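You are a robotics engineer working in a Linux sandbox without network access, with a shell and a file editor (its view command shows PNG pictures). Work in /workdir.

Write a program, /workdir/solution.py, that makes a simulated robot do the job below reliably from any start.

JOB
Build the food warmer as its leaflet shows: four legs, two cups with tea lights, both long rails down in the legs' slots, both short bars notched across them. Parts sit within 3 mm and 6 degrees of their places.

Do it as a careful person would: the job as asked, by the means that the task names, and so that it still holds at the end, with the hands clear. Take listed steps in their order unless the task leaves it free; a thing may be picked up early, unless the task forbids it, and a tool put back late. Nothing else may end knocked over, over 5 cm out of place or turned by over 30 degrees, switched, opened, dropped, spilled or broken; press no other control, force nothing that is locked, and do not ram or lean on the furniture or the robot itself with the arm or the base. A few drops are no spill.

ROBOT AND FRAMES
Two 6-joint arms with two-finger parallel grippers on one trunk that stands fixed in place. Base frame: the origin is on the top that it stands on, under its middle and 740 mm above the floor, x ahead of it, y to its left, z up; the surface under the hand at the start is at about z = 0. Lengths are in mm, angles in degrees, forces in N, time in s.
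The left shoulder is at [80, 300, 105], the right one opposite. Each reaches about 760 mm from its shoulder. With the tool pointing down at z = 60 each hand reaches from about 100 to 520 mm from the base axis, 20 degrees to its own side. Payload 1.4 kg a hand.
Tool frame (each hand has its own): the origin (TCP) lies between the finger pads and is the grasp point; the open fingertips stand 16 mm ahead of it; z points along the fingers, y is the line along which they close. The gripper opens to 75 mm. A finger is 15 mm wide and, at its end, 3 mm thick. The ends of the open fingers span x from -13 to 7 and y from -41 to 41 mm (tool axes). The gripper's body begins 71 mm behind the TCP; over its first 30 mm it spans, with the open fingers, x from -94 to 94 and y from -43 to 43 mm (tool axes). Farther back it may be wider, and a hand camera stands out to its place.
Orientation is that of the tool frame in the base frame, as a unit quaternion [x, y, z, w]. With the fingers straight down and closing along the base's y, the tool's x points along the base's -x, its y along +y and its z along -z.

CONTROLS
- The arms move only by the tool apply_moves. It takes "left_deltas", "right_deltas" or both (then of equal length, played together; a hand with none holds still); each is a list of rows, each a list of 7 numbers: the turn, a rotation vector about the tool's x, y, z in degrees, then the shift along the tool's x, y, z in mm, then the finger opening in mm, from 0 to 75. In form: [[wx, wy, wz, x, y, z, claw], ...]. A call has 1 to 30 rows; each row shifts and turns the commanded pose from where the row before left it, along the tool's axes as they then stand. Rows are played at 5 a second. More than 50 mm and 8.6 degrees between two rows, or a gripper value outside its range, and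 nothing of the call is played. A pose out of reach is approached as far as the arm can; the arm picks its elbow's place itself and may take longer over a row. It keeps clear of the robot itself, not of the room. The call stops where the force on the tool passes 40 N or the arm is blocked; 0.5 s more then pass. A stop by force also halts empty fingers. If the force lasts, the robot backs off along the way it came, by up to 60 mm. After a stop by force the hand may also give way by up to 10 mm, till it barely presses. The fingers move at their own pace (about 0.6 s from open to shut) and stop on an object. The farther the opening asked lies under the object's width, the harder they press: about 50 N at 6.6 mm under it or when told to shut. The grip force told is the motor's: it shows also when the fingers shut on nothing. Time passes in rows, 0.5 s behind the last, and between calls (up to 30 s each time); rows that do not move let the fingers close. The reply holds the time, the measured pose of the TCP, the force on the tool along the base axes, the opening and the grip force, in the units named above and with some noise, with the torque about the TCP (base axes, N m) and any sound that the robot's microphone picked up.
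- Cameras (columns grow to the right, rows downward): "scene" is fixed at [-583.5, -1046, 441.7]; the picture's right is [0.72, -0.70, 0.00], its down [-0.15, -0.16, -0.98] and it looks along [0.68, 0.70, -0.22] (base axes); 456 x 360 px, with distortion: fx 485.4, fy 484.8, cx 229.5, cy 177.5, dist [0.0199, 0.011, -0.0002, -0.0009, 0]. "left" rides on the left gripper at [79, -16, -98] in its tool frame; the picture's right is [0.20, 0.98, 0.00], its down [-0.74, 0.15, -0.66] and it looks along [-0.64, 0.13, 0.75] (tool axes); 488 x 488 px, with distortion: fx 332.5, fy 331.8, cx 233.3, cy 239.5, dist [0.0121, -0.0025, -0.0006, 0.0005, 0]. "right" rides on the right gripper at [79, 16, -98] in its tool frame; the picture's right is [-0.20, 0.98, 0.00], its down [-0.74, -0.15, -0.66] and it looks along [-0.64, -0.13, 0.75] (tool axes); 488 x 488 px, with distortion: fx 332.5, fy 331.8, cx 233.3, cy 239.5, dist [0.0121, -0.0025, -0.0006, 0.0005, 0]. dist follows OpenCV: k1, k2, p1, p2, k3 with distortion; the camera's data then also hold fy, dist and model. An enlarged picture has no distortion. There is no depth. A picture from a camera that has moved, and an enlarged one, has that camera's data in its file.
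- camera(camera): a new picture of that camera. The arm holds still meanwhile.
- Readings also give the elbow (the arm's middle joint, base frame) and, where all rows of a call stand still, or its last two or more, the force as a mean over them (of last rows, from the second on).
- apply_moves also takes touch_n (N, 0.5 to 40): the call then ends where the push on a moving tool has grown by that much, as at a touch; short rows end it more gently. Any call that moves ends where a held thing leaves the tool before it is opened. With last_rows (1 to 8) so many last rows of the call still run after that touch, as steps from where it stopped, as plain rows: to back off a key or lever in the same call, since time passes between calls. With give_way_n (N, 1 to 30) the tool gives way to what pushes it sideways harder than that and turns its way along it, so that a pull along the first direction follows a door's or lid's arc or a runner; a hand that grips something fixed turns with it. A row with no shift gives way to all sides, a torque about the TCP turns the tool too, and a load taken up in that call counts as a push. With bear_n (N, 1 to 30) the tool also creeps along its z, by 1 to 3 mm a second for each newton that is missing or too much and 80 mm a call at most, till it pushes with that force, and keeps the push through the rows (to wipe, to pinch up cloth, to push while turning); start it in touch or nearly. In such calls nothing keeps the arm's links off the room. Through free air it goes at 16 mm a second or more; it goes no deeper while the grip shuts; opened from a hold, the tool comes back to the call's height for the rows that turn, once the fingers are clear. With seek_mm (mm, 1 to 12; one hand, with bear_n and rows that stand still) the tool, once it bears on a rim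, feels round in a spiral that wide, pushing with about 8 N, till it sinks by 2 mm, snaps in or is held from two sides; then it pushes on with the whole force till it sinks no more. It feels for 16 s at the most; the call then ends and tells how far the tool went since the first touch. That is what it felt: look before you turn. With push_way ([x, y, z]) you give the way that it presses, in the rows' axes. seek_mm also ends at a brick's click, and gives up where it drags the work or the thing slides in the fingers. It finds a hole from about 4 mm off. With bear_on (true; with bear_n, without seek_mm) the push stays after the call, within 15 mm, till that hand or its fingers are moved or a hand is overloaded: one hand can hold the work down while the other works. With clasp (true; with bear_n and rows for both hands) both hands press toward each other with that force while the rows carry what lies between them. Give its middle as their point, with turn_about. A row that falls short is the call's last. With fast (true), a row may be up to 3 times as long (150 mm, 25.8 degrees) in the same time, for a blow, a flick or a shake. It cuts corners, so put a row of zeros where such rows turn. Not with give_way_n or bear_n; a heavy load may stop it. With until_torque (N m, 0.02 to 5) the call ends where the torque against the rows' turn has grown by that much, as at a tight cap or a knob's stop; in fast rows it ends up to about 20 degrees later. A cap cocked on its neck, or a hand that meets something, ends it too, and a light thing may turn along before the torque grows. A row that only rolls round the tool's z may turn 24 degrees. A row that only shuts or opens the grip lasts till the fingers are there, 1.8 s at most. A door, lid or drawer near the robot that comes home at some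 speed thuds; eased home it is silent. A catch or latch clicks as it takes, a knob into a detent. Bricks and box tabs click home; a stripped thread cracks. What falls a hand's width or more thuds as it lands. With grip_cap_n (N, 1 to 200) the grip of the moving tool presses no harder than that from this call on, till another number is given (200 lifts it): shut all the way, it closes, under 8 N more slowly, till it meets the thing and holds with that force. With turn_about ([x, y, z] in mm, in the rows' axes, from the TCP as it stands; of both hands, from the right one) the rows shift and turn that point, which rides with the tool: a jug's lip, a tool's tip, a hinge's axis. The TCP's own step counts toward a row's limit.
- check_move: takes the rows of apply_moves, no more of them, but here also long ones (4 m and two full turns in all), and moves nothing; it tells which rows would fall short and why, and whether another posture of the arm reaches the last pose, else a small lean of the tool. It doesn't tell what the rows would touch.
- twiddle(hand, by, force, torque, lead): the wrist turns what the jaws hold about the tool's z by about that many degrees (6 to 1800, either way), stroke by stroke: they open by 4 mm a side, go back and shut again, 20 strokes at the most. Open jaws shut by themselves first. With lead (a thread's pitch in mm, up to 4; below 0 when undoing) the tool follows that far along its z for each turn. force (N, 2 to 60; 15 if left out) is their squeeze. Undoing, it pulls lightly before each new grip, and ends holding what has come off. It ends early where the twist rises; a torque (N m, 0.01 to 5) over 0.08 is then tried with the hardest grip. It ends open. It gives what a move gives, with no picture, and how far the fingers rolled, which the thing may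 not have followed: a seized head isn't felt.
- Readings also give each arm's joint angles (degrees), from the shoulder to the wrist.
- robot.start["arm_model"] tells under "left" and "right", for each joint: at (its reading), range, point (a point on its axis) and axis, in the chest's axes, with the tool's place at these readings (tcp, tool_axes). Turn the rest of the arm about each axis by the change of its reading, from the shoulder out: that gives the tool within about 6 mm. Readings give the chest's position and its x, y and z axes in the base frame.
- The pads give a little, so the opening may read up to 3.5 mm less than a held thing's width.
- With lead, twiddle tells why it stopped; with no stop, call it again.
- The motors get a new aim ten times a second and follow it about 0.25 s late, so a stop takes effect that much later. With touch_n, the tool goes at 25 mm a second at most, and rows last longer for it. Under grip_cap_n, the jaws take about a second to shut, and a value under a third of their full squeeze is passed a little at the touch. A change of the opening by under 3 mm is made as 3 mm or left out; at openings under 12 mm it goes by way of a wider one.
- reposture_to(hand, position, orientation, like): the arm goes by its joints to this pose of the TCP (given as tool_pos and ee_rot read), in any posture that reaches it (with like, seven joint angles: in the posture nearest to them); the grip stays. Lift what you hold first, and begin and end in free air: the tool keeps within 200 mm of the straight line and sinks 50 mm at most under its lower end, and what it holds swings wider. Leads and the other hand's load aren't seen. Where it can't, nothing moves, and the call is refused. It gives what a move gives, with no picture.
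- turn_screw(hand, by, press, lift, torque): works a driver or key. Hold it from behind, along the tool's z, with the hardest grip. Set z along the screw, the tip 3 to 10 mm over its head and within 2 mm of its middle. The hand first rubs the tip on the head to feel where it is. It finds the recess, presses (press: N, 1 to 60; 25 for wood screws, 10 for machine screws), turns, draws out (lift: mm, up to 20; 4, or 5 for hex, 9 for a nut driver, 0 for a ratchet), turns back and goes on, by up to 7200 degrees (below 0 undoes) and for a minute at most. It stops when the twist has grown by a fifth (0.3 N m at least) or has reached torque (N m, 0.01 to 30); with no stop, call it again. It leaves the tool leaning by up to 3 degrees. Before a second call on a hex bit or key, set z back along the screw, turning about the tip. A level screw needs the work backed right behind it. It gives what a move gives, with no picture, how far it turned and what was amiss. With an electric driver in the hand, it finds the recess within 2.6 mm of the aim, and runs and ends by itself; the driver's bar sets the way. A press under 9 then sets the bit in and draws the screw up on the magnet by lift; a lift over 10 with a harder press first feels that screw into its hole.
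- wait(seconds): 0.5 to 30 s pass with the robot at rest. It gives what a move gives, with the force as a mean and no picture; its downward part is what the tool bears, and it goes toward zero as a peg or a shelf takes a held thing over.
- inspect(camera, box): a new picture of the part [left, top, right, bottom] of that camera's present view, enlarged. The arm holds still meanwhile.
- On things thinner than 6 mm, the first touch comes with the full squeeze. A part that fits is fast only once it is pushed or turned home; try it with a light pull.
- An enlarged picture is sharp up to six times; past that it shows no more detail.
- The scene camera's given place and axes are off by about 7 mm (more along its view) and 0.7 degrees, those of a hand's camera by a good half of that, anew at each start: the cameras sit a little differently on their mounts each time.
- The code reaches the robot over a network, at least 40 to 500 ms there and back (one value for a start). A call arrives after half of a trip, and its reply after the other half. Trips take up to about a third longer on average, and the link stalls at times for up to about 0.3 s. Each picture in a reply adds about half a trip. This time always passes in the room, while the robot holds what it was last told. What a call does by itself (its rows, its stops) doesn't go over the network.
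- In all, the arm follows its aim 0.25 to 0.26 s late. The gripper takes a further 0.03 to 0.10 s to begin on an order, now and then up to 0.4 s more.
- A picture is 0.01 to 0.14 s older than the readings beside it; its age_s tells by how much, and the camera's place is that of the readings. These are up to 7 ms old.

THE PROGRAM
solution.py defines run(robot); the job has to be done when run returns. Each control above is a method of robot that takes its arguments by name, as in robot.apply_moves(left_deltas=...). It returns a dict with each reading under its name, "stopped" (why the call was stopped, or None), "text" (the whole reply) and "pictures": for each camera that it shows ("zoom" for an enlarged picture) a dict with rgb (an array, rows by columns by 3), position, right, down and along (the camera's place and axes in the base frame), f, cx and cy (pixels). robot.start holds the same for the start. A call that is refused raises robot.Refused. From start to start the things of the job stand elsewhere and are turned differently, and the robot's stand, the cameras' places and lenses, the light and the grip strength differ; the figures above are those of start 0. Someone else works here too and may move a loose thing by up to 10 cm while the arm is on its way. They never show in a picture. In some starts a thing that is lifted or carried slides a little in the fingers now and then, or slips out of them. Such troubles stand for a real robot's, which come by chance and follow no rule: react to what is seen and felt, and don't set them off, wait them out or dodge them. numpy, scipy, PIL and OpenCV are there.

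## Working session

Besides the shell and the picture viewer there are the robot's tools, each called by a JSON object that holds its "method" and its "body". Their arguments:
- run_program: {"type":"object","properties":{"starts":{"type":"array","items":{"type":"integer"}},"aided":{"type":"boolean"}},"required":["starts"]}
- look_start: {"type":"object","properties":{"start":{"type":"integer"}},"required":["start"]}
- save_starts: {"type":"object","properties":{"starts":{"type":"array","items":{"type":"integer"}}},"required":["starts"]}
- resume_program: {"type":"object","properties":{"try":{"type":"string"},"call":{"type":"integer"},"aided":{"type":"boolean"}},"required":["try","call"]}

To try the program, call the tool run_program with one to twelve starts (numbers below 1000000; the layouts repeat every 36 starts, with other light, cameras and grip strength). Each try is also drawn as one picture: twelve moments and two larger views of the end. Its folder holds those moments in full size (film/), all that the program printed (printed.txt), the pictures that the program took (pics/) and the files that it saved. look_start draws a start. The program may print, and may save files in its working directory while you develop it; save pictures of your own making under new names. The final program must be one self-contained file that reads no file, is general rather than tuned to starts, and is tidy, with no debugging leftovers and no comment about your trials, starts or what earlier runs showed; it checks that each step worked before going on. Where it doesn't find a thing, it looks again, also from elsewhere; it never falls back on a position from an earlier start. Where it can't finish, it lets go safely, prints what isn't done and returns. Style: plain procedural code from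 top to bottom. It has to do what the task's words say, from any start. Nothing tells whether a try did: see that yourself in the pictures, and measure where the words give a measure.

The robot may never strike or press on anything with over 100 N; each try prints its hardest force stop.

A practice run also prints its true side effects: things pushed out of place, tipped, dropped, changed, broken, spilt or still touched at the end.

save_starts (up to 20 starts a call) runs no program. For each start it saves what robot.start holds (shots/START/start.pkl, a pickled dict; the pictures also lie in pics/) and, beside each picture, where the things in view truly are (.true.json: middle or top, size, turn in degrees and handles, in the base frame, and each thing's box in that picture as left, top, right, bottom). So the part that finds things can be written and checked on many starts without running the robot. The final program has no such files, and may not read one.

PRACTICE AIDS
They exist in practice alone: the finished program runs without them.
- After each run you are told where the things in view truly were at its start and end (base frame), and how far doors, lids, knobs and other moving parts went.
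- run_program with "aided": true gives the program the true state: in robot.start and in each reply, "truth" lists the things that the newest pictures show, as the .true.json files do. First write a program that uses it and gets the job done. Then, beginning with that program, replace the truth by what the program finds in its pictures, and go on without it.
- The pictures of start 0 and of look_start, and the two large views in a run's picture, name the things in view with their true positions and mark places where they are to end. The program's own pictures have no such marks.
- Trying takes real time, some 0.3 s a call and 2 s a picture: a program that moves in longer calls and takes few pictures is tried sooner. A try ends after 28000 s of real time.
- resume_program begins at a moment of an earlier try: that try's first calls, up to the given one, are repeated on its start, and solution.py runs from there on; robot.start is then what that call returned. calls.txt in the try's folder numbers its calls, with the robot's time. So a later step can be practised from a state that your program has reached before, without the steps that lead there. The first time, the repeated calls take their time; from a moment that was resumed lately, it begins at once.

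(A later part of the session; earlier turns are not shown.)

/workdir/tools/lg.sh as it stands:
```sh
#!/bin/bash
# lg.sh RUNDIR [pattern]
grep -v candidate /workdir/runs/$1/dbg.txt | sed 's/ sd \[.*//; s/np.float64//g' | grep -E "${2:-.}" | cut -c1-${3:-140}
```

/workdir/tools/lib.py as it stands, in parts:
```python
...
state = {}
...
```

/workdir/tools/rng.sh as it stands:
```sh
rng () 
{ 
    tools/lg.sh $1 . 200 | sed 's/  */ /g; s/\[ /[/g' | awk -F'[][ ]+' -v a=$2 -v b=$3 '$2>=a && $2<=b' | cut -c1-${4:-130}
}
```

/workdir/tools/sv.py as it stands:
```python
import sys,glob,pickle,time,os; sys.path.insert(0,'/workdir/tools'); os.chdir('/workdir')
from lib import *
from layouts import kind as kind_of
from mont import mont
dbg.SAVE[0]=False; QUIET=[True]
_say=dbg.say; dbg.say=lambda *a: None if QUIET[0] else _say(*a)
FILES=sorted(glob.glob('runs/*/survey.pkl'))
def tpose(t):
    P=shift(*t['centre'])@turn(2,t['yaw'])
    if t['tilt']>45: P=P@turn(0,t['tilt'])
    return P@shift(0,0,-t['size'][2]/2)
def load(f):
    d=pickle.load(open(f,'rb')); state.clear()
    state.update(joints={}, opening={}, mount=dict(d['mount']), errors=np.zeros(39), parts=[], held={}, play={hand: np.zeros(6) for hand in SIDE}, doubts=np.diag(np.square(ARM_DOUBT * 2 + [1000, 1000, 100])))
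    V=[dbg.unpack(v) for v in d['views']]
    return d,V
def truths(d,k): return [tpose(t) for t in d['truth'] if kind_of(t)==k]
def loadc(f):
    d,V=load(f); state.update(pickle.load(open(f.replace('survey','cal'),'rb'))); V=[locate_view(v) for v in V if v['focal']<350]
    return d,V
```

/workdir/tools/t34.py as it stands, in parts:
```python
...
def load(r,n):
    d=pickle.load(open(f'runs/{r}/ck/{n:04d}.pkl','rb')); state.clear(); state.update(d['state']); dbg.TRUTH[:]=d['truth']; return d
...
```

View /workdir/runs/034_start50/film/09_1226s.png

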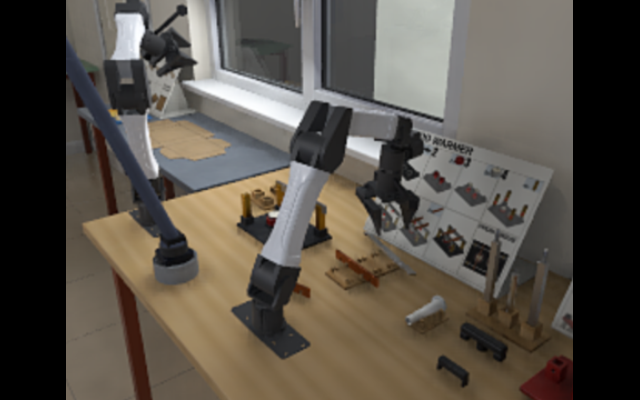

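```bash
cd /workdir; cat > /tmp/a.py <<'E'
import sys; sys.path.insert(0,'tools')
from t34 import *
d=load('034_start50',530)
for t in d['truth']: print(str(t)[:300])
print(inv(state['fixtures'][0][0]).round(3)*[100,100,100,1])
print(state['errors'].round(1))
E
python /tmp/a.py 2>&1 | cut -c1-330 | tail -32; ls shots | head -50 | tr '\n' ' '; python - <<'E'
import json,glob
for f in glob.glob('/workdir/shots/14/pics/*scene*.true.json')+glob.glob('/workdir/shots/14/*scene*.true.json'):
    d=json.load(open(f))
    for t in (d if isinstance(d,list) else d.get('things',d)): print(str(t)[:200])
E
```

```text
{'name': 'slotted brass leg', 'centre': [194.0, -20.0, 277.0], 'size': [18.0, 18.0, 88.0], 'yaw': 170.0, 'tilt': 29, 'foot_top_z': [232.0, 322.0]}
{'name': 'slotted brass leg', 'centre': [248.0, 102.0, 147.0], 'size': [18.0, 18.0, 88.0], 'yaw': -90.0, 'tilt': 0, 'foot_top_z': [103.0, 191.0]}
{'name': 'slotted brass leg', 'centre': [253.0, 102.0, 83.0], 'size': [18.0, 18.0, 88.0], 'yaw': -88.0, 'tilt': 2, 'foot_top_z': [39.0, 127.0]}
{'name': 'square post', 'centre': [435.0, -545.0, 104.0], 'size': [14.0, 14.0, 191.0], 'yaw': -90.0, 'tilt': 0, 'foot_top_z': [8.0, 199.0]}
{'name': 'square post', 'centre': [435.0, -645.0, 104.0], 'size': [14.0, 14.0, 191.0], 'yaw': -90.0, 'tilt': 0, 'foot_top_z': [8.0, 199.0]}
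{'name': 'long steel rail', 'centre': [365.0, -266.0, 20.0], 'size': [224.0, 6.0, 24.0], 'yaw': -94.0, 'tilt': 0, 'foot_top_z': [8.0, 32.0]}
{'name': 'white nozzle', 'centre': [311.0, -486.0, 28.0], 'size': [36.0, 36.0, 92.0], 'yaw': -90.0, 'tilt': 90, 'foot_top_z': [9.0, 47.0]}
{'name': 'long steel rail', 'centre': [364.0, 12.0, 148.0], 'size': [224.0, 6.0, 24.0], 'yaw': 90.0, 'tilt': 1, 'foot_top_z': [135.0, 162.0]}
{'name': 'long steel rail', 'centre': [363.0, 9.0, 114.0], 'size': [224.0, 6.0, 24.0], 'yaw': 90.0, 'tilt': 1, 'foot_top_z': [102.0, 127.0]}
{'name': 'long steel rail', 'centre': [364.0, 11.0, 98.0], 'size': [224.0, 6.0, 24.0], 'yaw': 90.0, 'tilt': 0, 'foot_top_z': [86.0, 110.0]}
{'name': 'cast iron warmer base', 'centre': [308.0, 11.0, 18.0], 'size': [224.0, 160.0, 35.0], 'yaw': -90.0, 'tilt': 0, 'foot_top_z': [0.0, 35.0]}
{'name': 'slotted brass leg', 'centre': [363.0, 102.0, 57.0], 'size': [18.0, 18.0, 88.0], 'yaw': -90.0, 'tilt': 0, 'foot_top_z': [13.0, 101.0]}
{'name': 'slotted brass leg', 'centre': [364.0, -78.0, 57.0], 'size': [18.0, 18.0, 88.0], 'yaw': -89.0, 'tilt': 0, 'foot_top_z': [13.0, 101.0]}
{'name': 'slotted brass leg', 'centre': [252.0, -79.0, 57.0], 'size': [18.0, 18.0, 88.0], 'yaw': -89.0, 'tilt': 0, 'foot_top_z': [13.0, 101.0]}
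{'name': 'slotted brass leg', 'centre': [251.0, 101.0, 57.0], 'size': [18.0, 18.0, 88.0], 'yaw': -89.0, 'tilt': 0, 'foot_top_z': [13.0, 101.0]}
{'name': 'long steel rail', 'centre': [364.0, 11.0, 94.0], 'size': [224.0, 6.0, 24.0], 'yaw': 90.0, 'tilt': 0, 'foot_top_z': [82.0, 106.0]}
{'name': 'short copper bar', 'centre': [162.0, -195.0, 12.0], 'size': [160.0, 6.0, 24.0], 'yaw': 106.0, 'tilt': 0, 'foot_top_z': [0.0, 24.0]}
{'name': 'red candle cup', 'centre': [308.0, -29.0, 23.0], 'size': [47.0, 47.0, 20.0], 'yaw': -168.0, 'tilt': 0, 'foot_top_z': [13.0, 33.0]}
{'name': 'tea light', 'centre': [307.0, -29.0, 30.0], 'size': [38.0, 38.0, 24.0], 'yaw': -179.0, 'tilt': 0, 'foot_top_z': [18.0, 42.0]}
{'name': 'long steel rail', 'centre': [449.0, -245.0, 7.0], 'size': [224.0, 6.0, 24.0], 'yaw': -104.0, 'tilt': 112, 'foot_top_z': [0.0, 14.0]}
{'name': 'short copper bar', 'centre': [325.0, -263.0, 20.0], 'size': [160.0, 6.0, 24.0], 'yaw': -94.0, 'tilt': 0, 'foot_top_z': [8.0, 32.0]}
{'name': 'red candle cup', 'centre': [308.0, 51.0, 23.0], 'size': [47.0, 47.0, 20.0], 'yaw': 132.0, 'tilt': 0, 'foot_top_z': [13.0, 33.0]}
{'name': 'tea light', 'centre': [309.0, 50.0, 30.0], 'size': [38.0, 38.0, 24.0], 'yaw': 107.0, 'tilt': 0, 'foot_top_z': [18.0, 42.0]}
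{'name': 'leg rack', 'centre': [402.0, 209.0, 14.0], 'size': [112.0, 112.0, 28.0], 'yaw': -97.0, 'tilt': 0, 'foot_top_z': [0.0, 28.0]}
{'name': 'bar rack', 'centre': [345.0, -265.0, 9.0], 'size': [80.0, 160.0, 18.0], 'yaw': -94.0, 'tilt': 0, 'foot_top_z': [0.0, 18.0]}
{'name': 'warmer leaflet', 'centre': [583.0, -315.0, 133.0], 'size': [420.0, 193.0, 265.0], 'yaw': -90.0, 'tilt': 0, 'foot_top_z': [0.0, 265.0]}
[[  82.    2.   57.  591.]
 [  -1.  100.   -1. -319.]
 [ -57.   -0.   82.  129.]
 [   0.    0.    0.    1.]]
[ -3.   2.  -1.   0.  -1.  -0.  -0.   1.  -0.  -1.   1.   0.  -0.  -0.  -2.   0.  -0.   0.   8.  -0.  -1.  -0.  -0.   0.   0.   1.  -0.   2.  -2.   1.  -1.  -0.   0.
  -0.  -0.   0. 307.  13. -90.]
0 1 10 11 12 13 14 15 16 17 18 19 2 20 21 22 23 24 25 26 27 28 29 3 30 31 32 33 34 35 36 37 38 39 4 5 6 7 8 9 {'name': 'cast iron warmer base', 'centre': [308.0, 11.0, 18.0], 'size': [224.0, 160.0, 35.0], 'yaw': -90.0, 'tilt': 0, 'foot_top_z': [0.0, 35.0], 'box': [120, 189, 198, 242]}
{'name': 'slotted brass leg', 'centre': [373.0, 245.0, 52.0], 'size': [18.0, 18.0, 88.0], 'yaw': -97.0, 'tilt': 0, 'foot_top_z': [8.0, 96.0], 'box': [128, 158, 139, 183]}
{'name': 'slotted brass leg', 'centre': [436.0, 237.0, 52.0], 'size': [18.0, 18.0, 88.0], 'yaw': -7.0, 'tilt': 0, 'foot_top_z': [8.0, 96.0], 'box': [147, 153, 157, 177]}
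{'name': 'slotted brass leg', 'centre': [365.0, 181.0, 52.0], 'size': [18.0, 18.0, 88.0], 'yaw': -7.0, 'tilt': 0, 'foot_top_z': [8.0, 96.0], 'box': [141, 163, 152, 189]}
{'name': 'slotted brass leg', 'centre': [429.0, 174.0, 52.0], 'size': [18.0, 18.0, 88.0], 'yaw': -97.0, 'tilt': 0, 'foot_top_z': [8.0, 96.0], 'box': [161, 157, 170, 183]}
{'name': 'long steel rail', 'centre': [365.0, -266.0, 20.0], 'size': [224.0, 6.0, 24.0], 'yaw': -94.0, 'tilt': 0, 'foot_top_z': [8.0, 32.0], 'box': [244, 218, 330, 261]}
{'name': 'short copper bar', 'centre': [162.0, -195.0, 12.0], 'size': [160.0, 6.0, 24.0], 'yaw': 106.0, 'tilt': 0, 'foot_top_z': [0.0, 24.0], 'box': [157, 256, 232, 285]}
{'name': 'red candle cup', 'centre': [168.0, 193.0, 10.0], 'size': [47.0, 47.0, 20.0], 'yaw': -108.0, 'tilt': 0, 'foot_top_z': [0.0, 20.0], 'box': [71, 209, 92, 224]}
{'name': 'tea light', 'centre': [248.0, 223.0, 12.0], 'size': [38.0, 38.0, 24.0], 'yaw': 179.0, 'tilt': 0, 'foot_top_z': [0.0, 24.0], 'box': [95, 196, 110, 210]}
{'name': 'long steel rail', 'centre': [449.0, -245.0, 7.0], 'size': [224.0, 6.0, 24.0], 'yaw': -104.0, 'tilt': 112, 'foot_top_z': [0.0, 14.0], 'box': [261, 209, 335, 246]}
{'name': 'short copper bar', 'centre': [325.0, -263.0, 20.0], 'size': [160.0, 6.0, 24.0], 'yaw': -94.0, 'tilt': 0, 'foot_top_z': [8.0, 32.0], 'box': [243, 227, 304, 264]}
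{'name': 'tea light', 'centre': [150.0, 67.0, 12.0], 'size': [38.0, 38.0, 24.0], 'yaw': 46.0, 'tilt': 0, 'foot_top_z': [0.0, 24.0], 'box': [97, 224, 116, 242]}
{'name': 'bar rack', 'centre': [345.0, -265.0, 9.0], 'size': [80.0, 160.0, 18.0], 'yaw': -94.0, 'tilt': 0, 'foot_top_z': [0.0, 18.0], 'box': [239, 226, 315, 271]}
{'name': 'leg rack', 'centre': [401.0, 209.0, 14.0], 'size': [112.0, 112.0, 28.0], 'yaw': -97.0, 'tilt': 0, 'foot_top_z': [0.0, 28.0], 'box': [124, 175, 179, 201]}
{'name': 'warmer leaflet', 'centre': [583.0, -315.0, 133.0], 'size': [420.0, 193.0, 265.0], 'yaw': -90.0, 'tilt': 0, 'foot_top_z': [0.0, 265.0], 'box': [257, 96, 464, 260]}
{'name': 'white nozzle', 'centre': [311.0, -486.0, 28.0], 'size': [36.0, 36.0, 92.0], 'yaw': -90.0, 'tilt': 90, 'foot_top_z': [9.0, 47.0], 'box': [355, 261, 392, 298]}
```

```bash
cd /workdir; source tools/rng.sh; rng 034_start50 660 760 200 | grep -v settle | cut -c1-200; cat exp/drops.py
```

```text
[662 1559s] fit 675 rail share 0.50 off [-0.14 -0.28 -0.88 0.14 0.84 -0.68]
[662 1565s] fit 676 rail share 0.50 off [-0.31 -0.31 -1.08 0.14 0.97 -0.69]
[662 1568s] fit 677 ends share 0.31 off [-1.98 -0.42 -0.26 0.04 0.03 0.14]
[662 1569s] fit 678 rail share 0.48 off [-2.4 0.18 -1.98 0.03 2.28 -0.43]
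[662 1569s] ENDS rail 0.31 0.50 0.48 [7.62 -0.24 -2.24 0.07 2.32 -0.28]
[662 1570s] fit 679 warmer share 0.66 off [-1.09 -0.39 -0.77 -0.24 0.22 0.1 ]
[662 1570s] hover [-0.72 0.78 -0.47 -0.2 1.37 -0.01]
[665 1580s] fit 680 rail share 0.51 off [-0.9 -0.38 -0.52 0.09 0.43 -0.73]
[665 1585s] fit 681 rail share 0.51 off [-0.89 -0.38 -0.51 0.09 0.44 -0.73]
[665 1587s] fit 682 ends share 0.32 off [2.3 -0.36 0.19 0.03 0.11 0.13]
[665 1588s] fit 683 rail share 0.49 off [-1.55 0.23 -1.69 0.02 1.62 -0.34]
[665 1588s] ENDS rail 0.32 0.51 0.49 [8.75 -0.14 -1.5 0.04 1.73 -0.2 ]
[665 1590s] fit 684 warmer share 0.65 off [-0.94 0.17 0.53 -0.17 0.42 -0. ]
[665 1590s] hover [-0.84 0.31 -1.33 -0.05 0.65 0.46]
[669 1601s] fit 685 rail share 0.51 off [1.08 -0.35 0.35 0.06 -0.28 -0.71]
[669 1606s] fit 686 rail share 0.50 off [-8.58 -0.35 -6.02 -0.01 17.64 -0.7 ]
[669 1608s] fit 687 ends share 0.33 off [-2.44 -0.43 -0.1 0.02 0.14 0.16]
[669 1609s] fit 688 rail share 0.48 off [-1.75 0.1 -2.76 0.12 2.15 -0.46]
[669 1609s] ENDS rail 0.33 0.51 0.48 [7.8 -0.33 -2.85 0.14 2.29 -0.31]
[669 1611s] fit 689 warmer share 0.65 off [-1.12 -0.26 0.27 -0.11 0.32 0.14]
[669 1611s] hover [0.13 -0.52 -0.01 -0.04 0.03 -0.59]
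[670 1620s] stroke [-0.37 -0.3 9.33 0.34 0.5 -0.41]
[671 1621s] down 0 [0.28 -0.84 5.13 -0.18 -0.21 -0.4 ]
[672 1623s] down 1 [1.26 0.02 3.73 0.04 -0.41 -0.18]
[673 1625s] down 2 [1.55 -0.25 3.43 -0.15 -0.35 -0.31]
[674 1627s] down 3 [1.36 -0.59 4.81 -0.47 -1.54 -0.24]
[675 1629s] down 4 [3.23 -1.09 5.04 -0.6 -0.87 0.91]
[676 1631s] down 5 [2.63 -0.61 3.79 0.14 -1.08 0.8 ]
[677 1632s] down 6 [3.99 -1.6 3.6 0.21 -1.17 -1.17]
[678 1635s] DROP rail right [252.54 16.89 86.44] [250.3, -1.6, 130.7]
[678 1635s] TROUBLE the right arm did not get through: FORCED the held thing left the tool
[678 1635s] CK 678 placed 9 held [('right', 'rail')]
[678 1635s] travel right gap 30 3 1 0 [-60. -12. -18. 76. 36. 108.]
[682 1642s] travel right gap 30 0 1 1 [53.82 4.92 -1.63 65.32 15.22 -35.24]
[687 1651s] fit 690 rail share 0.44 off [-2.6 0.29 -3.73 1.01 4.09 -0.54]
[687 1657s] fit 691 rail share 0.46 off [3.02 0.38 -4.39 0.96 5.11 -0.58]
[687 1660s] fit 692 ends share 0.35 off [-0.86 -0.58 -0.11 0.04 0.09 0.12]
[687 1661s] fit 693 rail share 0.48 off [-2.61 0.06 -4.01 0.26 3.05 -0.61]
[687 1661s] ENDS rail 0.35 0.44 0.48 [4.53 -0.53 -4.11 0.3 3.14 -0.48]
[687 1661s] TROUBLE the rail has moved in the hand
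[687 1661s] CK 687 placed 9 held [('right', 'rail')]
[687 1661s] travel right gap 30 0 1 0 [53.82 4.92 -1.63 65.32 15.22 -35.24]
[690 1669s] fit 694 rail share 0.44 off [-2.64 0.25 -4.19 0.85 4.63 -0.52]
[690 1673s] fit 695 rail share 0.47 off [2.44 0.3 -4.97 0.81 5.74 -0.58]
[690 1675s] fit 696 ends share 0.36 off [-1.26 -0.58 -0.18 0.04 0.09 0.13]
[690 1676s] fit 697 rail share 0.48 off [-2.69 0.09 -3.54 0.21 2.91 -0.59]
[690 1676s] ENDS rail 0.36 0.44 0.48 [4.05 -0.5 -3.71 0.25 3. -0.47]
[690 1676s] TROUBLE the rail has moved in the hand
[690 1676s] CK 690 placed 9 held [('right', 'rail')]
[690 1677s] PUT DOWN rail 1.93 [209.48 189.26 0. 0. 0. 28.87]
[690 1677s] travel right gap 30 0 1 6 [77.86 43.18 -36.16 64.73 -14.8 45.68]
[696 1691s] CK 696 placed 9 held []
[696 1691s] jobs rail [('left', 9, (4.2))]
[696 1691s] travel right gap 30 7 1 0 [-60. -12. -18. 76. 36. 108.]
[699 1695s] travel left gap 30 0 1 1 [-57.22 -23.49 37.98 74.66 19.65 -86.86]
[702 1702s] fit 698 rail share 0.45 off [1.79 0.52 -0.91 0.13 1.08 0.87]
[703 1704s] fit 699 rail share 0.46 off [0.88 0.25 -0.85 0.26 -0.26 -0.01]
[703 1704s] sight 0.46 rail(216,195) e[5. 5. 1.] y0 t1
[706 1708s] fit 700 rail share 0.42 off [-0.02 -0.03 -0.82 0.29 -0.42 0.05]
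[707 1711s] fit 701 rail share 0.44 off [0.82 0.09 -0.39 -0.07 -0.19 -0.04]
[707 1711s] sight 0.44 rail(216,196) e[5. 6. -0.] y0 t1
[709 1714s] gripped rail 5.60
[710 1716s] CK 710 placed 9 held [('left', 'rail')]
[710 1716s] travel left gap 30 8 1 1 [-50.39 4.12 -0.04 69.93 -14.11 36.69]
[715 1724s] fit 702 rail share 0.38 off [0.7 0.03 1.58 -1.36 -1.42 0.55]
[715 1730s] fit 703 rail share 0.34 off [1.31 0.43 -2.54 0.05 -1.78 -0.11]
[715 1732s] fit 704 ends share 0.26 off [3.63 0.24 0.2 -0.02 0.21 -0.16]
[715 1732s] TROUBLE the rail has moved in the hand
[715 1732s] CK 715 placed 9 held [('left', 'rail')]
[715 1732s] travel left gap 30 0 1 0 [-50.39 4.12 -0.04 69.93 -14.11 36.69]
[718 1741s] fit 705 rail share 0.41 off [0.5 0.27 0.35 -1.39 -0.79 0.71]
[718 1747s] fit 706 rail share 0.34 off [1.98 0.47 -2.68 0.08 -2.19 -0.15]
[718 1751s] fit 707 ends share 0.27 off [-0.17 0.5 -0.06 -0.04 0.15 -0.13]
[718 1751s] TROUBLE the rail has moved in the hand
[718 1751s] CK 718 placed 9 held [('left', 'rail')]
[718 1751s] travel left gap 30 0 1 0 [-50.39 4.12 -0.04 69.93 -14.11 36.69]
[721 1760s] fit 708 rail share 0.41 off [-0.43 0.37 -0.59 -1.38 0.25 0.86]
[721 1765s] fit 709 rail share 0.34 off [0.66 0.38 -2.66 -0.07 -1.18 -0.01]
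[721 1767s] fit 710 ends share 0.28 off [-0.26 0.39 0.16 -0.03 0.13 -0.11]
[721 1767s] TROUBLE the rail has moved in the hand
[721 1767s] CK 721 placed 9 held [('left', 'rail')]
[721 1768s] PUT DOWN rail 2.32 [445.2 -7.32 0. -0. -0. -97.63]
[721 1768s] travel left gap 30 0 1 6 [-33.14 46.63 -40.86 75.45 -19.74 62.21]
[727 1782s] CK 727 placed 9 held []
[727 1782s] jobs rail [('left', 9, (9.4))]
[727 1782s] travel left gap 30 6 1 4 [-23.63 36.82 -24.68 67.54 -34.07 69.95]
[731 1788s] fit 711 rail share 0.51 off [2.41 0.3 -0.2 0.17 -0.32 0.1 ]
[732 1790s] fit 712 rail share 0.47 off [-0.34 0.22 0.3 0.09 -1.54 -0.26]
[732 1790s] sight 0.47 rail(447,5) e[83. -6. -82.] y-8 t2
[735 1795s] fit 713 rail share 0.47 off [-0.05 -1.08 -1.26 0.02 1.06 0.11]
[736 1797s] fit 714 rail share 0.36 off [1.16 0.42 0.02 -0.06 -0.09 -0.04]
[736 1798s] sight 0.36 rail(446,1) e[82. -10. -83.] y-8 t1
[736 1798s] TROUBLE a rail is no longer where it was
[736 1798s] CK 736 placed 9 held []
[736 1798s] travel left gap 30 5 1 0 [-27.3 17.79 -13.04 66.46 -11.73 -97.34]
[739 1802s] travel left gap 30 1 1 1 [-59.89 6.74 6.71 56.73 29.56 99.58]
[744 1809s] travel left gap 30 0 1 0 [-38.13 20.61 -28.14 80.85 -0.7 13.7 ]
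[746 1812s] travel left gap 30 0 1 0 [-8.93 18.43 -11.03 70.85 -38.18 -39.15]
[748 1818s] fit 715 rail share 0.41 off [3.19 -2.54 -3.61 -0.55 0.02 -1.03]
[748 1818s] fit 716 rail share 0.40 off [3.64 -1.26 -3.93 0.15 -0.24 -0.86]
[748 1819s] fit 717 rail share 0.43 off [3.24 -1.89 -2.87 -0.5 -0.04 -0.82]
[748 1819s] fit 718 rail share 0.44 off [-0.07 -1.22 -0.21 -2.13 0.16 -0.3 ]
[748 1820s] fit 719 rail share 0.40 off [0.47 0.9 -0.97 1.01 -0.59 0.19]
[748 1820s] fit 720 rail share 0.36 off [-2.21 5.89 -0.93 21.87 0.31 0.03]
[748 1821s] fit 721 rail share 0.32 off [-0.78 6.54 -2.28 26.69 -0.17 1.02]
[748 1821s] fit 722 rail share 0.25 off [-0.39 -1.78 0.32 -8.33 -0.68 -0.77]
[748 1821s] fit 723 rail share 0.20 off [0.21 0.97 0.45 0.06 -0.06 -0.29]
[748 1822s] fit 724 rail share 0.23 off [-1.61 -3.68 2.17 0.14 -0.02 -3.33]
[748 1822s] fit 725 rail share 0.21 off [3.78 8.7 -1.72 -0.14 0.09 5.72]
[748 1823s] fit 726 rail share 0.38 off [5.12 10.17 -2.06 53.21 -0.57 0.86]
[748 1823s] fit 727 rail share 0.56 off [4.98 11.05 6.27 50.6 0.59 1.35]
[748 1824s] fit 728 rail share 0.40 off [-0.05 -6.33 -6.76 2.3 -0.19 0.33]
[748 1824s] fit 729 rail share 0.52 off [-1.79 -9.04 -3.52 6.98 -0.26 0.36]
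[748 1825s] fit 730 rail share 0.52 off [6.49 0.96 -0.86 58.21 -0.33 0.95]
[748 1825s] fit 731 rail share 0.53 off [1.01 7.76 2.4 6.81 -0.07 0.04]
[748 1826s] fit 732 rail share 0.51 off [-2.19 12.82 5.77 -4.38 -0.18 -0.07]
[748 1826s] fit 733 rail share 0.23 off [1.98 21.22 -4.69 -0.17 -0.05 1.58]
[748 1826s] fit 734 rail share 0 off [0. 0. 0. 0. 0. 0.]
[748 1826s] fit 735 rail share 0.15 off [3.09 -8.83 2.9 0.03 -0.07 -5.57]
[748 1828s] fit 736 rail share 0.54 off [-1.76 -8.14 8.55 -30.74 1.1 -0.73]
[748 1829s] fit 737 rail share 0.51 off [2.52 -3. 0.58 -1.41 -0.46 -1.11]
[748 1829s] fit 738 rail share 0.54 off [-4.98 0.4 0.16 -3.26 0.4 0.12]
[748 1831s] fit 739 rail share 0.52 off [0.61 -6.51 3.46 10.3 1.04 -1.53]
[748 1831s] fit 740 rail share 0.54 off [-2.54 2.75 -0.82 1.16 1.08 0.75]
[748 1832s] fit 741 rail share 0.55 off [-7.87 2.75 -1.24 -0.16 0.85 1.36]
[748 1834s] fit 742 rail share 0.68 off [-6.61 -3.98 0.92 -2.03 -0.36 0.73]
[748 1834s] fit 743 rail share 0.62 off [5.28 1.05 4.68 -0.89 0.48 -0.42]
[748 1834s] fit 744 rail share 0.56 off [7.63 -0.99 4.91 1.36 -0.63 -0.57]
[748 1837s] fit 745 rail share 0.47 off [-18.83 3.58 -1.03 4.85 -2.64 1.28]
[748 1837s] fit 746 rail share 0.39 off [-12.11 -3.56 -0.49 2.35 0.46 -1.83]
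[748 1837s] fit 747 rail share 0.38 off [-0.39 -6.99 -5. -3.14 1.16 -2.37]
[748 1839s] fit 748 rail share 0.59 off [2.93 -2.77 4.33 -23.22 1.11 -0.13]
[748 1840s] fit 749 rail share 0.28 off [-17.94 0.39 1.26 0.55 0.06 1.35]
[748 1840s] fit 750 rail share 0.53 off [-1.86 -1. 0.41 4.6 0.27 -0.45]
[748 1843s] fit 751 rail share 0.46 off [-3.23 3.22 -1.46 -2.78 0.67 0.25]
[748 1843s] fit 752 rail share 0.34 off [-21.87 -2.02 -3.19 -2.29 -0.91 -1.87]
[748 1843s] fit 753 rail share 0.38 off [1.44 -1.33 -1.42 -0.91 -0.71 -0.4 ]
[748 1845s] fit 754 rail share 0.54 off [4.04 6.57 -2.7 22.93 2.53 0.22]
[748 1846s] fit 755 rail share 0.34 off [2.37 -6.5 -4.66 -2.39 -0.47 1.32]
[748 1846s] fit 756 rail share 0.47 off [-0.05 -1.34 -0.67 -3.8 1.68 0.47]
[748 1848s] fit 757 rail share 0.47 off [0.74 17.4 -1.6 53.34 1.66 2.42]
[748 1848s] fit 758 rail share 0.38 off [5.04 5.92 1.52 -0.24 0.28 -1.03]
[748 1848s] fit 759 rail share 0.45 off [-0.94 2.65 -0.02 5.51 0.13 -0.47]
[748 1850s] fit 760 rail share 0.57 off [2.61 4.46 -3.65 16.18 0.52 0.62]
[748 1851s] fit 761 rail share 0.51 off [1.24 1.81 -0.92 4.74 0.95 -0.77]
[748 1851s] fit 762 rail share 0.32 off [4.11 0.3 -3. -0.29 0.41 0.78]
[748 1853s] fit 763 rail share 0.52 off [-1.14 6.97 -0.19 -12.75 0.11 1.41]
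[748 1853s] fit 764 rail share 0.32 off [0.8 -7.16 3.97 3.37 0.43 0.26]
[748 1853s] fit 765 rail share 0.28 off [-4.11 -5.01 1.32 0.13 0.52 0.77]
[748 1855s] fit 766 rail share 0.28 off [-4.07 -2.65 1.02 -3.1 0.71 -1.58]
[748 1856s] fit 767 rail share 0.26 off [0.55 -3.3 -0.16 -1.72 -0.04 -1.89]
[748 1856s] PARTS cup(308,52) e[-0. 1. 0.] y0 t0 cup(307,-27) e[-1. 2. 0.] y0 t0 light(308,52) e[-1. 2. 0.] y0 t0 leg(363,-77) e[-1. 1. -0.] y-1 t0 leg(363,103) e[-0. 1. 0.] y-0 t0 leg(251,-7
[748 1856s] jobs rail []
[748 1859s] detours rail [('right', (19.5))]
[748 1859s] travel left gap 30 0 1 0 [60. -12. -18. 76. -36. -108.]
[750 1872s] travel right gap 30 0 1 2 [35.37 44.44 -42.44 79.2 8.5 -47.89]
[754 1879s] fit 768 rail share 0.74 off [-0.18 1.86 6.27 -3.53 -1.86 0.59]
[755 1881s] fit 769 rail share 0.66 off [1.14 -0.2 -0.03 -0.92 -0.78 0.04]
[755 1881s] sight 0.66 rail(447,-2) e[83. -13. -80.] y-7 t5
[755 1881s] CK 755 placed 9 held []
[755 1881s] jobs rail [('right', 9, (11.5))]
[755 1881s] travel right gap 30 3 1 4 [20.47 18.89 6.38 38.23 38.6 -54.46]
[759 1887s] fit 770 rail share 0.52 off [3.99 0.65 -1.96 -0.14 0.92 -0.05]
[760 1890s] fit 771 rail share 0.46 off [1.64 -0.09 -0.46 0.07 -0.3 0.16]
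[760 1890s] sight 0.46 rail(446,-6) e[82. -17. -82.] y-7 t0

PATIENCE = 22
dbg.HAZARD[:] = 1, 4
```

```bash
cd /workdir; source tools/rng.sh; rng 034_start50 599 648 200 | grep -vE "settle|\[630 .*fit" | cut -c1-200; cat > /tmp/a.py <<'E'
import sys; sys.path.insert(0,'tools')
from t34 import *
for n in (630,634):
  try:
    d=load('034_start50',n)
    for t in d['truth'][-14:]:
        if 'rail' in t['name']: print(n,str(t)[:300])
  except Exception as e: print(e)
E
python /tmp/a.py; ls runs/034_start50/ck | tr '\n' ' '
```

```text
[599 1350s] fit 569 rail share 0.72 off [1.85 6.66 1.57 22.65 -0.91 -0.03]
[599 1350s] fit 570 rail share 0.59 off [0.16 0.17 -1.01 -0.63 -0.14 -0.04]
[599 1350s] fit 571 rail share 0.71 off [0.32 0.55 -0.81 0.67 -0.11 0.09]
[599 1351s] fit 572 rail share 0.50 off [1.77 3.72 0.05 20.38 -1.63 -1.52]
[599 1352s] fit 573 rail share 0.63 off [2.06 4.34 -2.53 7.75 -0.68 0.21]
[599 1352s] fit 574 rail share 0.64 off [-0.35 0.14 1.02 0.35 -0.03 -0.21]
[599 1353s] fit 575 rail share 0.46 off [-0.3 -2.02 2.98 1.65 -0.75 -1.44]
[599 1353s] fit 576 rail share 0.35 off [4.54 -1.94 3.89 -0. -0.16 -0.72]
[599 1354s] fit 577 rail share 0.33 off [10.79 -1.09 -1.97 -0.54 -0.02 -0.92]
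[599 1354s] fit 578 rail share 0.26 off [-4.04 6.88 0.32 -0.12 0.03 -1.04]
[599 1355s] fit 579 rail share 0.19 off [-5.14 -1.76 2.52 -6.87 -0.89 -0.46]
[599 1355s] fit 580 rail share 0.20 off [-2.67 -5.76 0.67 -4.01 -1.26 1.17]
[599 1356s] fit 581 rail share 0.46 off [-8.48 -7.38 -0.74 -19.93 -1.22 0.15]
[599 1357s] fit 582 rail share 0.24 off [-8.77 0.25 0.62 -0.5 -0.38 -0.64]
[599 1358s] fit 583 rail share 0.22 off [-4.16 -1.75 2.46 0.36 0.22 0.03]
[599 1360s] fit 584 rail share 0.71 off [-0.43 -2.11 -3.9 -22.21 -1.85 -0.51]
[599 1360s] fit 585 rail share 0.71 off [0.32 0.59 -0.9 0.5 -0.12 0.06]
[599 1361s] fit 586 rail share 0.59 off [0.19 0.25 -1.09 -0.73 -0.18 -0.06]
[599 1363s] fit 587 rail share 0.71 off [-0.17 -2.23 -3.41 -21.81 -1.22 -0.12]
[599 1364s] fit 588 rail share 0.71 off [-0.25 0.32 -0.43 -0.39 -0.54 -0.49]
[599 1364s] fit 589 rail share 0.60 off [-0.07 0.87 -1.65 -0.85 -0.64 -0.38]
[599 1366s] fit 590 rail share 0.58 off [-0.3 -2.83 -4.44 -23.7 -2.21 -0.76]
[599 1368s] fit 591 rail share 0.71 off [29.04 1.32 -1.22 -22.14 -0.95 1.16]
[599 1368s] fit 592 rail share 0.59 off [0.18 0.17 -1.05 -0.77 -0.15 -0.05]
[599 1368s] fit 593 rail share 0.71 off [0.34 0.53 -0.81 0.52 -0.09 0.1 ]
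[599 1370s] fit 594 rail share 0.50 off [20.43 -7.7 3.21 12.22 -1.73 -0.58]
[599 1371s] fit 595 rail share 0.50 off [21.48 8.93 -1.37 7.99 1.18 3.99]
[599 1373s] fit 596 rail share 0.44 off [-7.19 6.76 -2.94 22.32 -1.27 -3.33]
[599 1373s] fit 597 rail share 0.43 off [0.07 0.62 -1.31 0.29 0.05 -0.52]
[599 1373s] fit 598 rail share 0.35 off [4.7 1.09 0.48 -0.69 -0.88 -0.45]
[599 1375s] fit 599 rail share 0.44 off [-5.79 -2.89 5.28 -20.92 -4.11 0.67]
[599 1375s] fit 600 rail share 0.56 off [-29. -4.42 5.78 -0.79 2.6 0.19]
[599 1376s] fit 601 rail share 0.43 off [-21.23 -2.61 2.36 0.55 2.92 -3.28]
[599 1377s] fit 602 rail share 0.34 off [0.29 -3.48 -4.84 -26.05 -2.39 -1.53]
[599 1379s] fit 603 rail share 0.49 off [6.42 -6.8 -1.89 -21.84 -0.8 -2.67]
[599 1379s] fit 604 rail share 0.42 off [12. -0.4 1.36 0.39 0.04 -0.77]
[599 1379s] fit 605 rail share 0.27 off [0.99 1.77 -0.73 -0.39 -0.11 1.23]
[599 1383s] fit 606 rail share 0.39 off [-5.13 -0.15 1.85 8.64 0.8 -3.34]
[599 1385s] fit 607 rail share 0.30 off [-4.96 -3.7 -5.45 -24.32 1.41 1.38]
[599 1385s] PARTS cup(308,52) e[-0. 1. 0.] y0 t0 cup(308,-28) e[-0. 1. 0.] y0 t0 light(309,51) e[-0. 1. 0.] y0 t0 leg(363,-77) e[-1. 1. -0.] y-1 t0 leg(363,102) e[0. 0. 0.] y-0 t0 leg(251,-78) 
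[599 1385s] jobs rail []
[599 1386s] clearing rail 239
[599 1386s] travel right gap 30 0 1 0 [5.6 24.72 -8.5 73.38 -4.23 108.66]
[601 1402s] fit 608 rail share 0.63 off [2.86 -8.07 1.8 -2.3 -1.47 -2.2 ]
[602 1406s] fit 609 rail share 0.69 off [0.94 2.49 -0.92 -0.1 0.41 0.77]
[602 1406s] sight 0.69 rail(448,-247) e[-1. -2. -4.] y0 t111
[605 1410s] fit 610 rail share 0.67 off [-0.05 -0.83 -0.09 -1.52 -0.33 -0.71]
[606 1412s] fit 611 rail share 0.72 off [0.94 2.57 -0.69 2.39 0.41 0.83]
[606 1412s] sight 0.72 rail(448,-246) e[-1. -1. -2.] y0 t112
[609 1415s] gripped rail 22.80
[610 1418s] CK 610 placed 9 held [('right', 'rail')]
[611 1419s] CK 611 placed 9 held [('right', 'rail')]
[611 1419s] PUT DOWN rail 2.37 [175.07 52.32 13.62 81.34 -90.76 -62.61]
[611 1419s] travel right gap 30 8 1 7 [73.88 22.81 -0.87 57.61 4.62 -9.27]
[618 1432s] CK 618 placed 9 held []
[618 1432s] travel right gap 30 3 1 0 [-60. -12. -18. 76. 36. 108.]
[622 1437s] travel left gap 30 0 1 0 [-40. -11.12 16.82 80.77 -17.47 -91.23]
[624 1440s] travel left gap 30 0 1 0 [-69.55 -13.94 14.4 81.79 -0.34 78.02]
[626 1443s] travel left gap 30 0 1 0 [-69.84 -17.26 14.18 81.09 1.55 -12.88]
[628 1445s] travel left gap 30 0 1 0 [-20.46 -30.65 29.67 81.89 -31.99 -30.36]
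[630 1485s] PARTS cup(308,52) e[-0. 1. 0.] y0 t0 cup(308,-28) e[-0. 1. 0.] y0 t0 light(309,51) e[-0. 1. 0.] y0 t0 leg(363,-77) e[-1. 1. -0.] y-1 t0 leg(363,102) e[0. 0. 0.] y-0 t0 leg(251,-78) 
[630 1485s] jobs rail []
[630 1487s] detours rail [('left', (15.6))]
[630 1487s] travel left gap 30 0 1 2 [-64.75 -2.38 23.47 63.52 -4.83 31.83]
[633 1502s] fit 664 rail share 0.75 off [0.67 0.27 1.02 -0.47 0.18 -0.08]
[634 1504s] fit 665 rail share 0.56 off [-0.35 -0.23 -0.68 0.31 2.15 -0.26]
[634 1504s] sight 0.56 rail(168,57) e[-1. 2. -1.] y-1 t2
[634 1504s] CK 634 placed 9 held []
[634 1504s] jobs rail [('right', 9, (3.6))]
[634 1504s] travel left gap 30 4 1 0 [60. -12. -18. 76. -36. -108.]
[638 1509s] travel right gap 30 0 1 1 [71.87 2.09 16.53 49.85 5.15 -10.25]
[642 1517s] fit 666 rail share 0.51 off [1.88 0.89 1.68 -0.59 -1.63 -0.07]
[643 1519s] fit 667 rail share 0.54 off [0.89 0.16 -0.29 0.11 -0.39 0.14]
[643 1519s] sight 0.54 rail(166,51) e[-3. -4. 5.] y-1 t0
[646 1523s] fit 668 rail share 0.55 off [-0.23 0.62 -1.02 -0.15 0.31 -0.03]
[647 1525s] fit 669 rail share 0.57 off [0.08 -0.29 -3.25 0.37 1.27 -0.09]
[647 1525s] sight 0.57 rail(166,51) e[-3. -4. 1.] y-1 t1
[Errno 2] No such file or directory: 'runs/034_start50/ck/0630.pkl'
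634 {'name': 'long steel rail', 'centre': [364.0, 11.0, 94.0], 'size': [224.0, 6.0, 24.0], 'yaw': 90.0, 'tilt': 0, 'foot_top_z': [82.0, 106.0]}
634 {'name': 'long steel rail', 'centre': [169.0, 55.0, 12.0], 'size': [224.0, 6.0, 24.0], 'yaw': 83.0, 'tilt': 180, 'foot_top_z': [0.0, 24.0]}
0082.pkl 0094.pkl 0126.pkl 0129.pkl 0140.pkl 0162.pkl 0173.pkl 0194.pkl 0204.pkl 0206.pkl 0210.pkl 0234.pkl 0253.pkl 0268.pkl 0305.pkl 0319.pkl 0324.pkl 0339.pkl 0365.pkl 0393.pkl 0404.pkl 0429.pkl 0444.pkl 0465.pkl 0489.pkl 0501.pkl 0527.pkl 0530.pkl 0536.pkl 0550.pkl 0571.pkl 0591.pkl 0610.pkl 0611.pkl 0618.pkl 0634.pkl 0651.pkl 0678.pkl 0687.pkl 0690.pkl 0696.pkl 0710.pkl 0715.pkl 0718.pkl 0721.pkl 0727.pkl 0736.pkl 0755.pkl 
```

```bash
cd /workdir; cat src/b_models.py | sed -n 1,108p
```

```text
# ---------------------------------------------------------------- the shapes of parts and fingers

def edge(start, end, radius=0, outward=(0, 0, 0)):
    """With a radius it is the outline of a rounded edge, which shows only toward the outward side."""
    return [np.r_[start, end, radius, outward]]


def loop(points):
    return [e for a, b in zip(points, np.roll(points, -1, 0)) for e in edge(a, b)]


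def circle(radius, z, centre=(0, 0)):
    return loop(rim(radius * 1.001, z, 48, centre))


def flanks(radius, bottom, top):
    """The outline of a round wall."""
    return edge((0, 0, bottom), (0, 0, top), radius) + edge((0, 0, top), (0, 0, bottom), radius)


def square(half, z, centre=(0, 0)):
    return loop([(centre[0] + a * half, centre[1] + b * half, z) for a, b in CORNERS])


def base_shape():
    edges, solids = [], [box((-111, -79, 1), (111, 79, 12)), box((-109, -77, 0), (109, 77, 13))]
    for s in (1, -1):
        edges += edge((-109, s * 77, 10), (109, s * 77, 10), 3, (0, s * 0.7, 0.7))
        edges += edge((s * 109, -77, 10), (s * 109, 77, 10), 3, (s * 0.7, 0, 0.7))
        edges += circle(27.1, 19.1, (s * 40, 0)) + circle(24.3, 19.1, (s * 40, 0))
    for x, y in np.multiply(CORNERS, (90, 56)):
        edges += square(13.73, 35, (x, y)) + square(9.55, 35, (x, y))
        for a, b in np.multiply(CORNERS, 13.73):
            edges += edge((x + a, y + b, 16), (x + a, y + b, 35))
        solids.append(box((x - 13.73, y - 13.73, 13), (x + 13.73, y + 13.73, 35)))
    return edges, solids


def cup_shape():
    return circle(23.5, 20) + circle(20.77, 20) + circle(23.5, 1.3) + flanks(23.5, 1.3, 20), [drum(23.4, 1.3, 19.9, count=32)]


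def light_shape():
    """The wick counts several times over, since it alone tells which way up the light is."""
    edges = circle(19, 23.7) + circle(18.3, 24) + circle(19, 0.65) + flanks(19, 0.65, 23.7) + 4 * flanks(0.72, 25, 30)
    return edges, [drum(18.95, 0.65, 23.6, count=32)]


def leg_shape():
    edges, solids = square(8.78, 2) + 2 * square(8.78, 73.9), [box((-8.78, -8.78, 2), (8.78, 8.78, 73.9))]
    for a, b in np.multiply(CORNERS, 8.78):
        edges += edge((a, b, 2), (a, b, 86.5)) + edge((a, 0.418 * b, 73.9), (a, 0.418 * b, 86.5))
    for side in (6.23, -6.23):
        foot, neck, top = ([(a * x, side + b * y, z) for a, b in CORNERS] for x, y, z in
                           ((8.78, 2.55, 73.9), (8.78, 2.55, 86.5), (7.5, 1.27, 88)))
        edges += loop(neck) + loop(top)
        solids.append(hull(foot + neck + top))
    return edges, solids


def strip_shape(half_outline, blocks):
    """A flat part 6 mm thick, from half of its outline and the blocks (x0, x1, z0, z1) that fill that half.
    The short edges count several times over, since they alone tell where it is along its length."""
    outline = half_outline + [(-x, z) for x, z in half_outline[::-1]]
    edges = [e for y in (3, -3) for e in loop([(x, y, z) for x, z in outline])]
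    edges += [e for e in edges if abs(e[5] - e[2]) > 3] + 3 * [e for x, z in outline for e in edge((x, -3, z), (x, 3, z))]
    return edges, [box((s * x0, -3, z0), (s * x1, 3, z1)) for x0, x1, z0, z1 in blocks for s in (1, -1)]


def rail_shape():
    outline = [(78.4, 0), (80, 1.6), (80, 4), (100, 4), (100, 1.6), (101.6, 0), (112, 0), (112, 20.2), (108.2, 24),
               (46.7, 24), (45.7, 23), (45.7, 11.6), (38.3, 11.6), (38.3, 23), (37.3, 24)]
    return strip_shape(outline, [(0, 37.3, 0, 24), (0, 78.4, 0, 11.6), (46.7, 108.2, 4, 24), (101.6, 112, 0, 20.2)])


def bar_shape():
    outline = [(51.1, 0), (52.3, 1.2), (52.3, 12.4), (59.7, 12.4), (59.7, 1.2), (60.9, 0), (80, 0), (80, 20.2), (76.2, 24)]
    return strip_shape(outline, [(0, 51.1, 0, 24), (0, 76.2, 12.4, 24), (60.9, 80, 0, 20.2)])


def finger_shape(opening):
    """The edges of both fingers, and the solids of the gripper that its camera sees, in the tool frame."""
    lines = [((7.36, -0.06, 4), (7.26, 3.25, -50)), ((7.5, 3.28, 12), (7.43, 6.66, -7)),
             ((7.69, 7.57, -13), (7.81, 21.17, -46)), ((-17.15, 0.04, 0), (-54.72, 2.49, -42))]
    lines += [((6.25, 0.6, 16), (6.25, 1.9, 16))] * 3
    edges, solids = [], [box((-94, -44, -85), (6, 44, -63))]
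    for s in (1, -1):
        for line in lines:
            edges += edge(*(np.add(line, (0, opening / 2, 0)) * (1, s, 1)))
        solids += placed(FINGER[s], shift(0, s * opening / 2, 0))
    return np.array(edges), solids


def finger_solids(s):
    levels = [(15, -4, 0, 2.5), (-10, -25, 0.8, 6.5), (-46, -58, 2.7, 20), (-62, -94, 3.5, 22)]
    rings = [[(x, s * y, z) for x in (back, 7) for y in (inner, outer)] for z, back, inner, outer in levels]
    return [hull(a + b) for a, b in zip(rings, rings[1:])]


FINGER = {s: finger_solids(s) for s in (1, -1)}
SHAPES = {kind: (np.array(edges), solids) for kind, (edges, solids) in
          dict(base=base_shape(), cup=cup_shape(), light=light_shape(), leg=leg_shape(), rail=rail_shape(),
               bar=bar_shape()).items()}
# The foot of a held leg counts several times over, since it has to meet the socket.
HELD_SHAPES = dict(SHAPES, leg=(np.r_[SHAPES["leg"][0], 3 * square(8.78, 2)], SHAPES["leg"][1]))
ENDS = {kind: (edges[np.abs(edges[:, 3] - edges[:, 0]) < 4], solids) for kind, (edges, solids) in SHAPES.items() if kind in ("rail", "bar")}
```

```bash
cd /workdir; tools/lg.sh 034_start64 "TROUBLE|DROP|sight|jobs|detours|clearing|PUT|gripped|SLID" 200 | sed -n '18,64p'; grep -n "given_up" src/*.py; ls runs/034_start64/ck | tail -30 | tr '\n' ' '
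```

```text
[184  408s] gripped light 37.00
[224  475s] jobs light [('left', 2, (7.8))]
[230  486s] sight 0.85 light(118,26) e[-1.  2.  2.] y0 t1
[234  492s] sight 0.82 light(118,25) e[-1.  1.  2.] y0 t1
[237  495s] gripped light 36.90
[267  555s] jobs leg [('left', 4, (4.6)), ('left', 5, (2.9)), ('left', 6, (2.7)), ('left', 7, (2.9))]
[272  566s] sight 0.69 leg(509,226) e[1. 1. 0.] y-1 t1
[276  573s] sight 0.71 leg(509,226) e[1. 1. 0.] y-1 t0
[279  577s] gripped leg 17.70
[309  634s] jobs leg [('left', 5, (2.7)), ('left', 6, (2.5)), ('left', 7, (2.9))]
[314  645s] sight 0.64 leg(451,296) e[ 3.  3. -0.] y1 t1
[318  651s] sight 0.59 leg(449,294) e[1. 1. 1.] y-1 t2
[322  656s] gripped leg 17.70
[324  661s] DROP leg left [454.85 294.63  44.86] [451.2, 292.4, 207.5]
[324  661s] TROUBLE the left arm did not get through: FORCED the held thing left the tool
[337  695s] jobs leg [('left', 5, (4.4)), ('left', 6, (4.0)), ('left', 7, (5.1))]
[340  704s] sight 0.61 leg(445,230) e[-0.  1.  1.] y-1 t0
[344  712s] sight 0.59 leg(445,229) e[0. 0. 1.] y-1 t0
[347  717s] gripped leg 17.70
[371  772s] jobs leg [('left', 5, (4.6)), ('left', 6, (4.4))]
[376  782s] sight 0.45 leg(521,291) e[3. 3. 3.] y-0 t2
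[380  788s] sight 0.44 leg(522,290) e[4. 2. 0.] y-3 t5
[399  807s] gripped leg 17.70
[401  812s] DROP leg left [541.74 290.05  41.25] [541.9, 286.0, 123.1]
[401  812s] TROUBLE the left arm did not get through: FORCED the held thing left the tool
[413  863s] jobs leg [('left', 5, (5.5)), ('left', 6, (4.5))]
[416  878s] sight 0.46 leg(522,291) e[ 4.  3. -5.] y0 t7
[420  884s] sight 0.46 leg(523,291) e[ 5.  3. -5.] y1 t9
[424  890s] gripped leg 17.70
[429  904s] SLID leg 0.59 [ 6.69 -0.26  0.44 -1.12 53.17  0.32]
[429  905s] TROUBLE there is no place to put a leg down
[429  905s] TROUBLE there is no place to put a leg down
[429  905s] TROUBLE there is no place to put a leg down
[429  906s] TROUBLE there is no place to put a leg down
[429  906s] TROUBLE there is no place to put a leg down
[429  906s] TROUBLE there is no place to put a leg down
[429  906s] TROUBLE there is no place to put a leg down
[429  906s] TROUBLE there is no place to put a leg down
[429  906s] TROUBLE there is no place to put a leg down
[429  906s] TROUBLE there is no place to put a leg down
[429  907s] TROUBLE there is no place to put a leg down
[429  907s] TROUBLE there is no place to put a leg down
[429  907s] TROUBLE there is no place to put a leg down
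[429  907s] TROUBLE there is no place to put a leg down
[429  907s] TROUBLE there is no place to put a leg down
[429  907s] TROUBLE there is no place to put a leg down
[429  907s] TROUBLE there is no place to put a leg down
src/d_arm.py:68:                 given_up=[], tried=[], adrift={}, joints={}, opening={}, errors=np.r_[np.zeros(36), 380, 0, 0])
src/f_find.py:186:        share -= 0.05 * min(sum(other == kind and norm(point - middle(kind, pose)) < 30 for other, point in state["given_up"]), 3)
src/i_look.py:178:        state["given_up"].append((part["kind"], middle(part["kind"], part["pose"])))
0082.pkl 0093.pkl 0116.pkl 0129.pkl 0149.pkl 0159.pkl 0161.pkl 0165.pkl 0185.pkl 0224.pkl 0238.pkl 0267.pkl 0280.pkl 0309.pkl 0323.pkl 0324.pkl 0328.pkl 0348.pkl 0371.pkl 0400.pkl 0401.pkl 0405.pkl 0425.pkl 0429.pkl 
```

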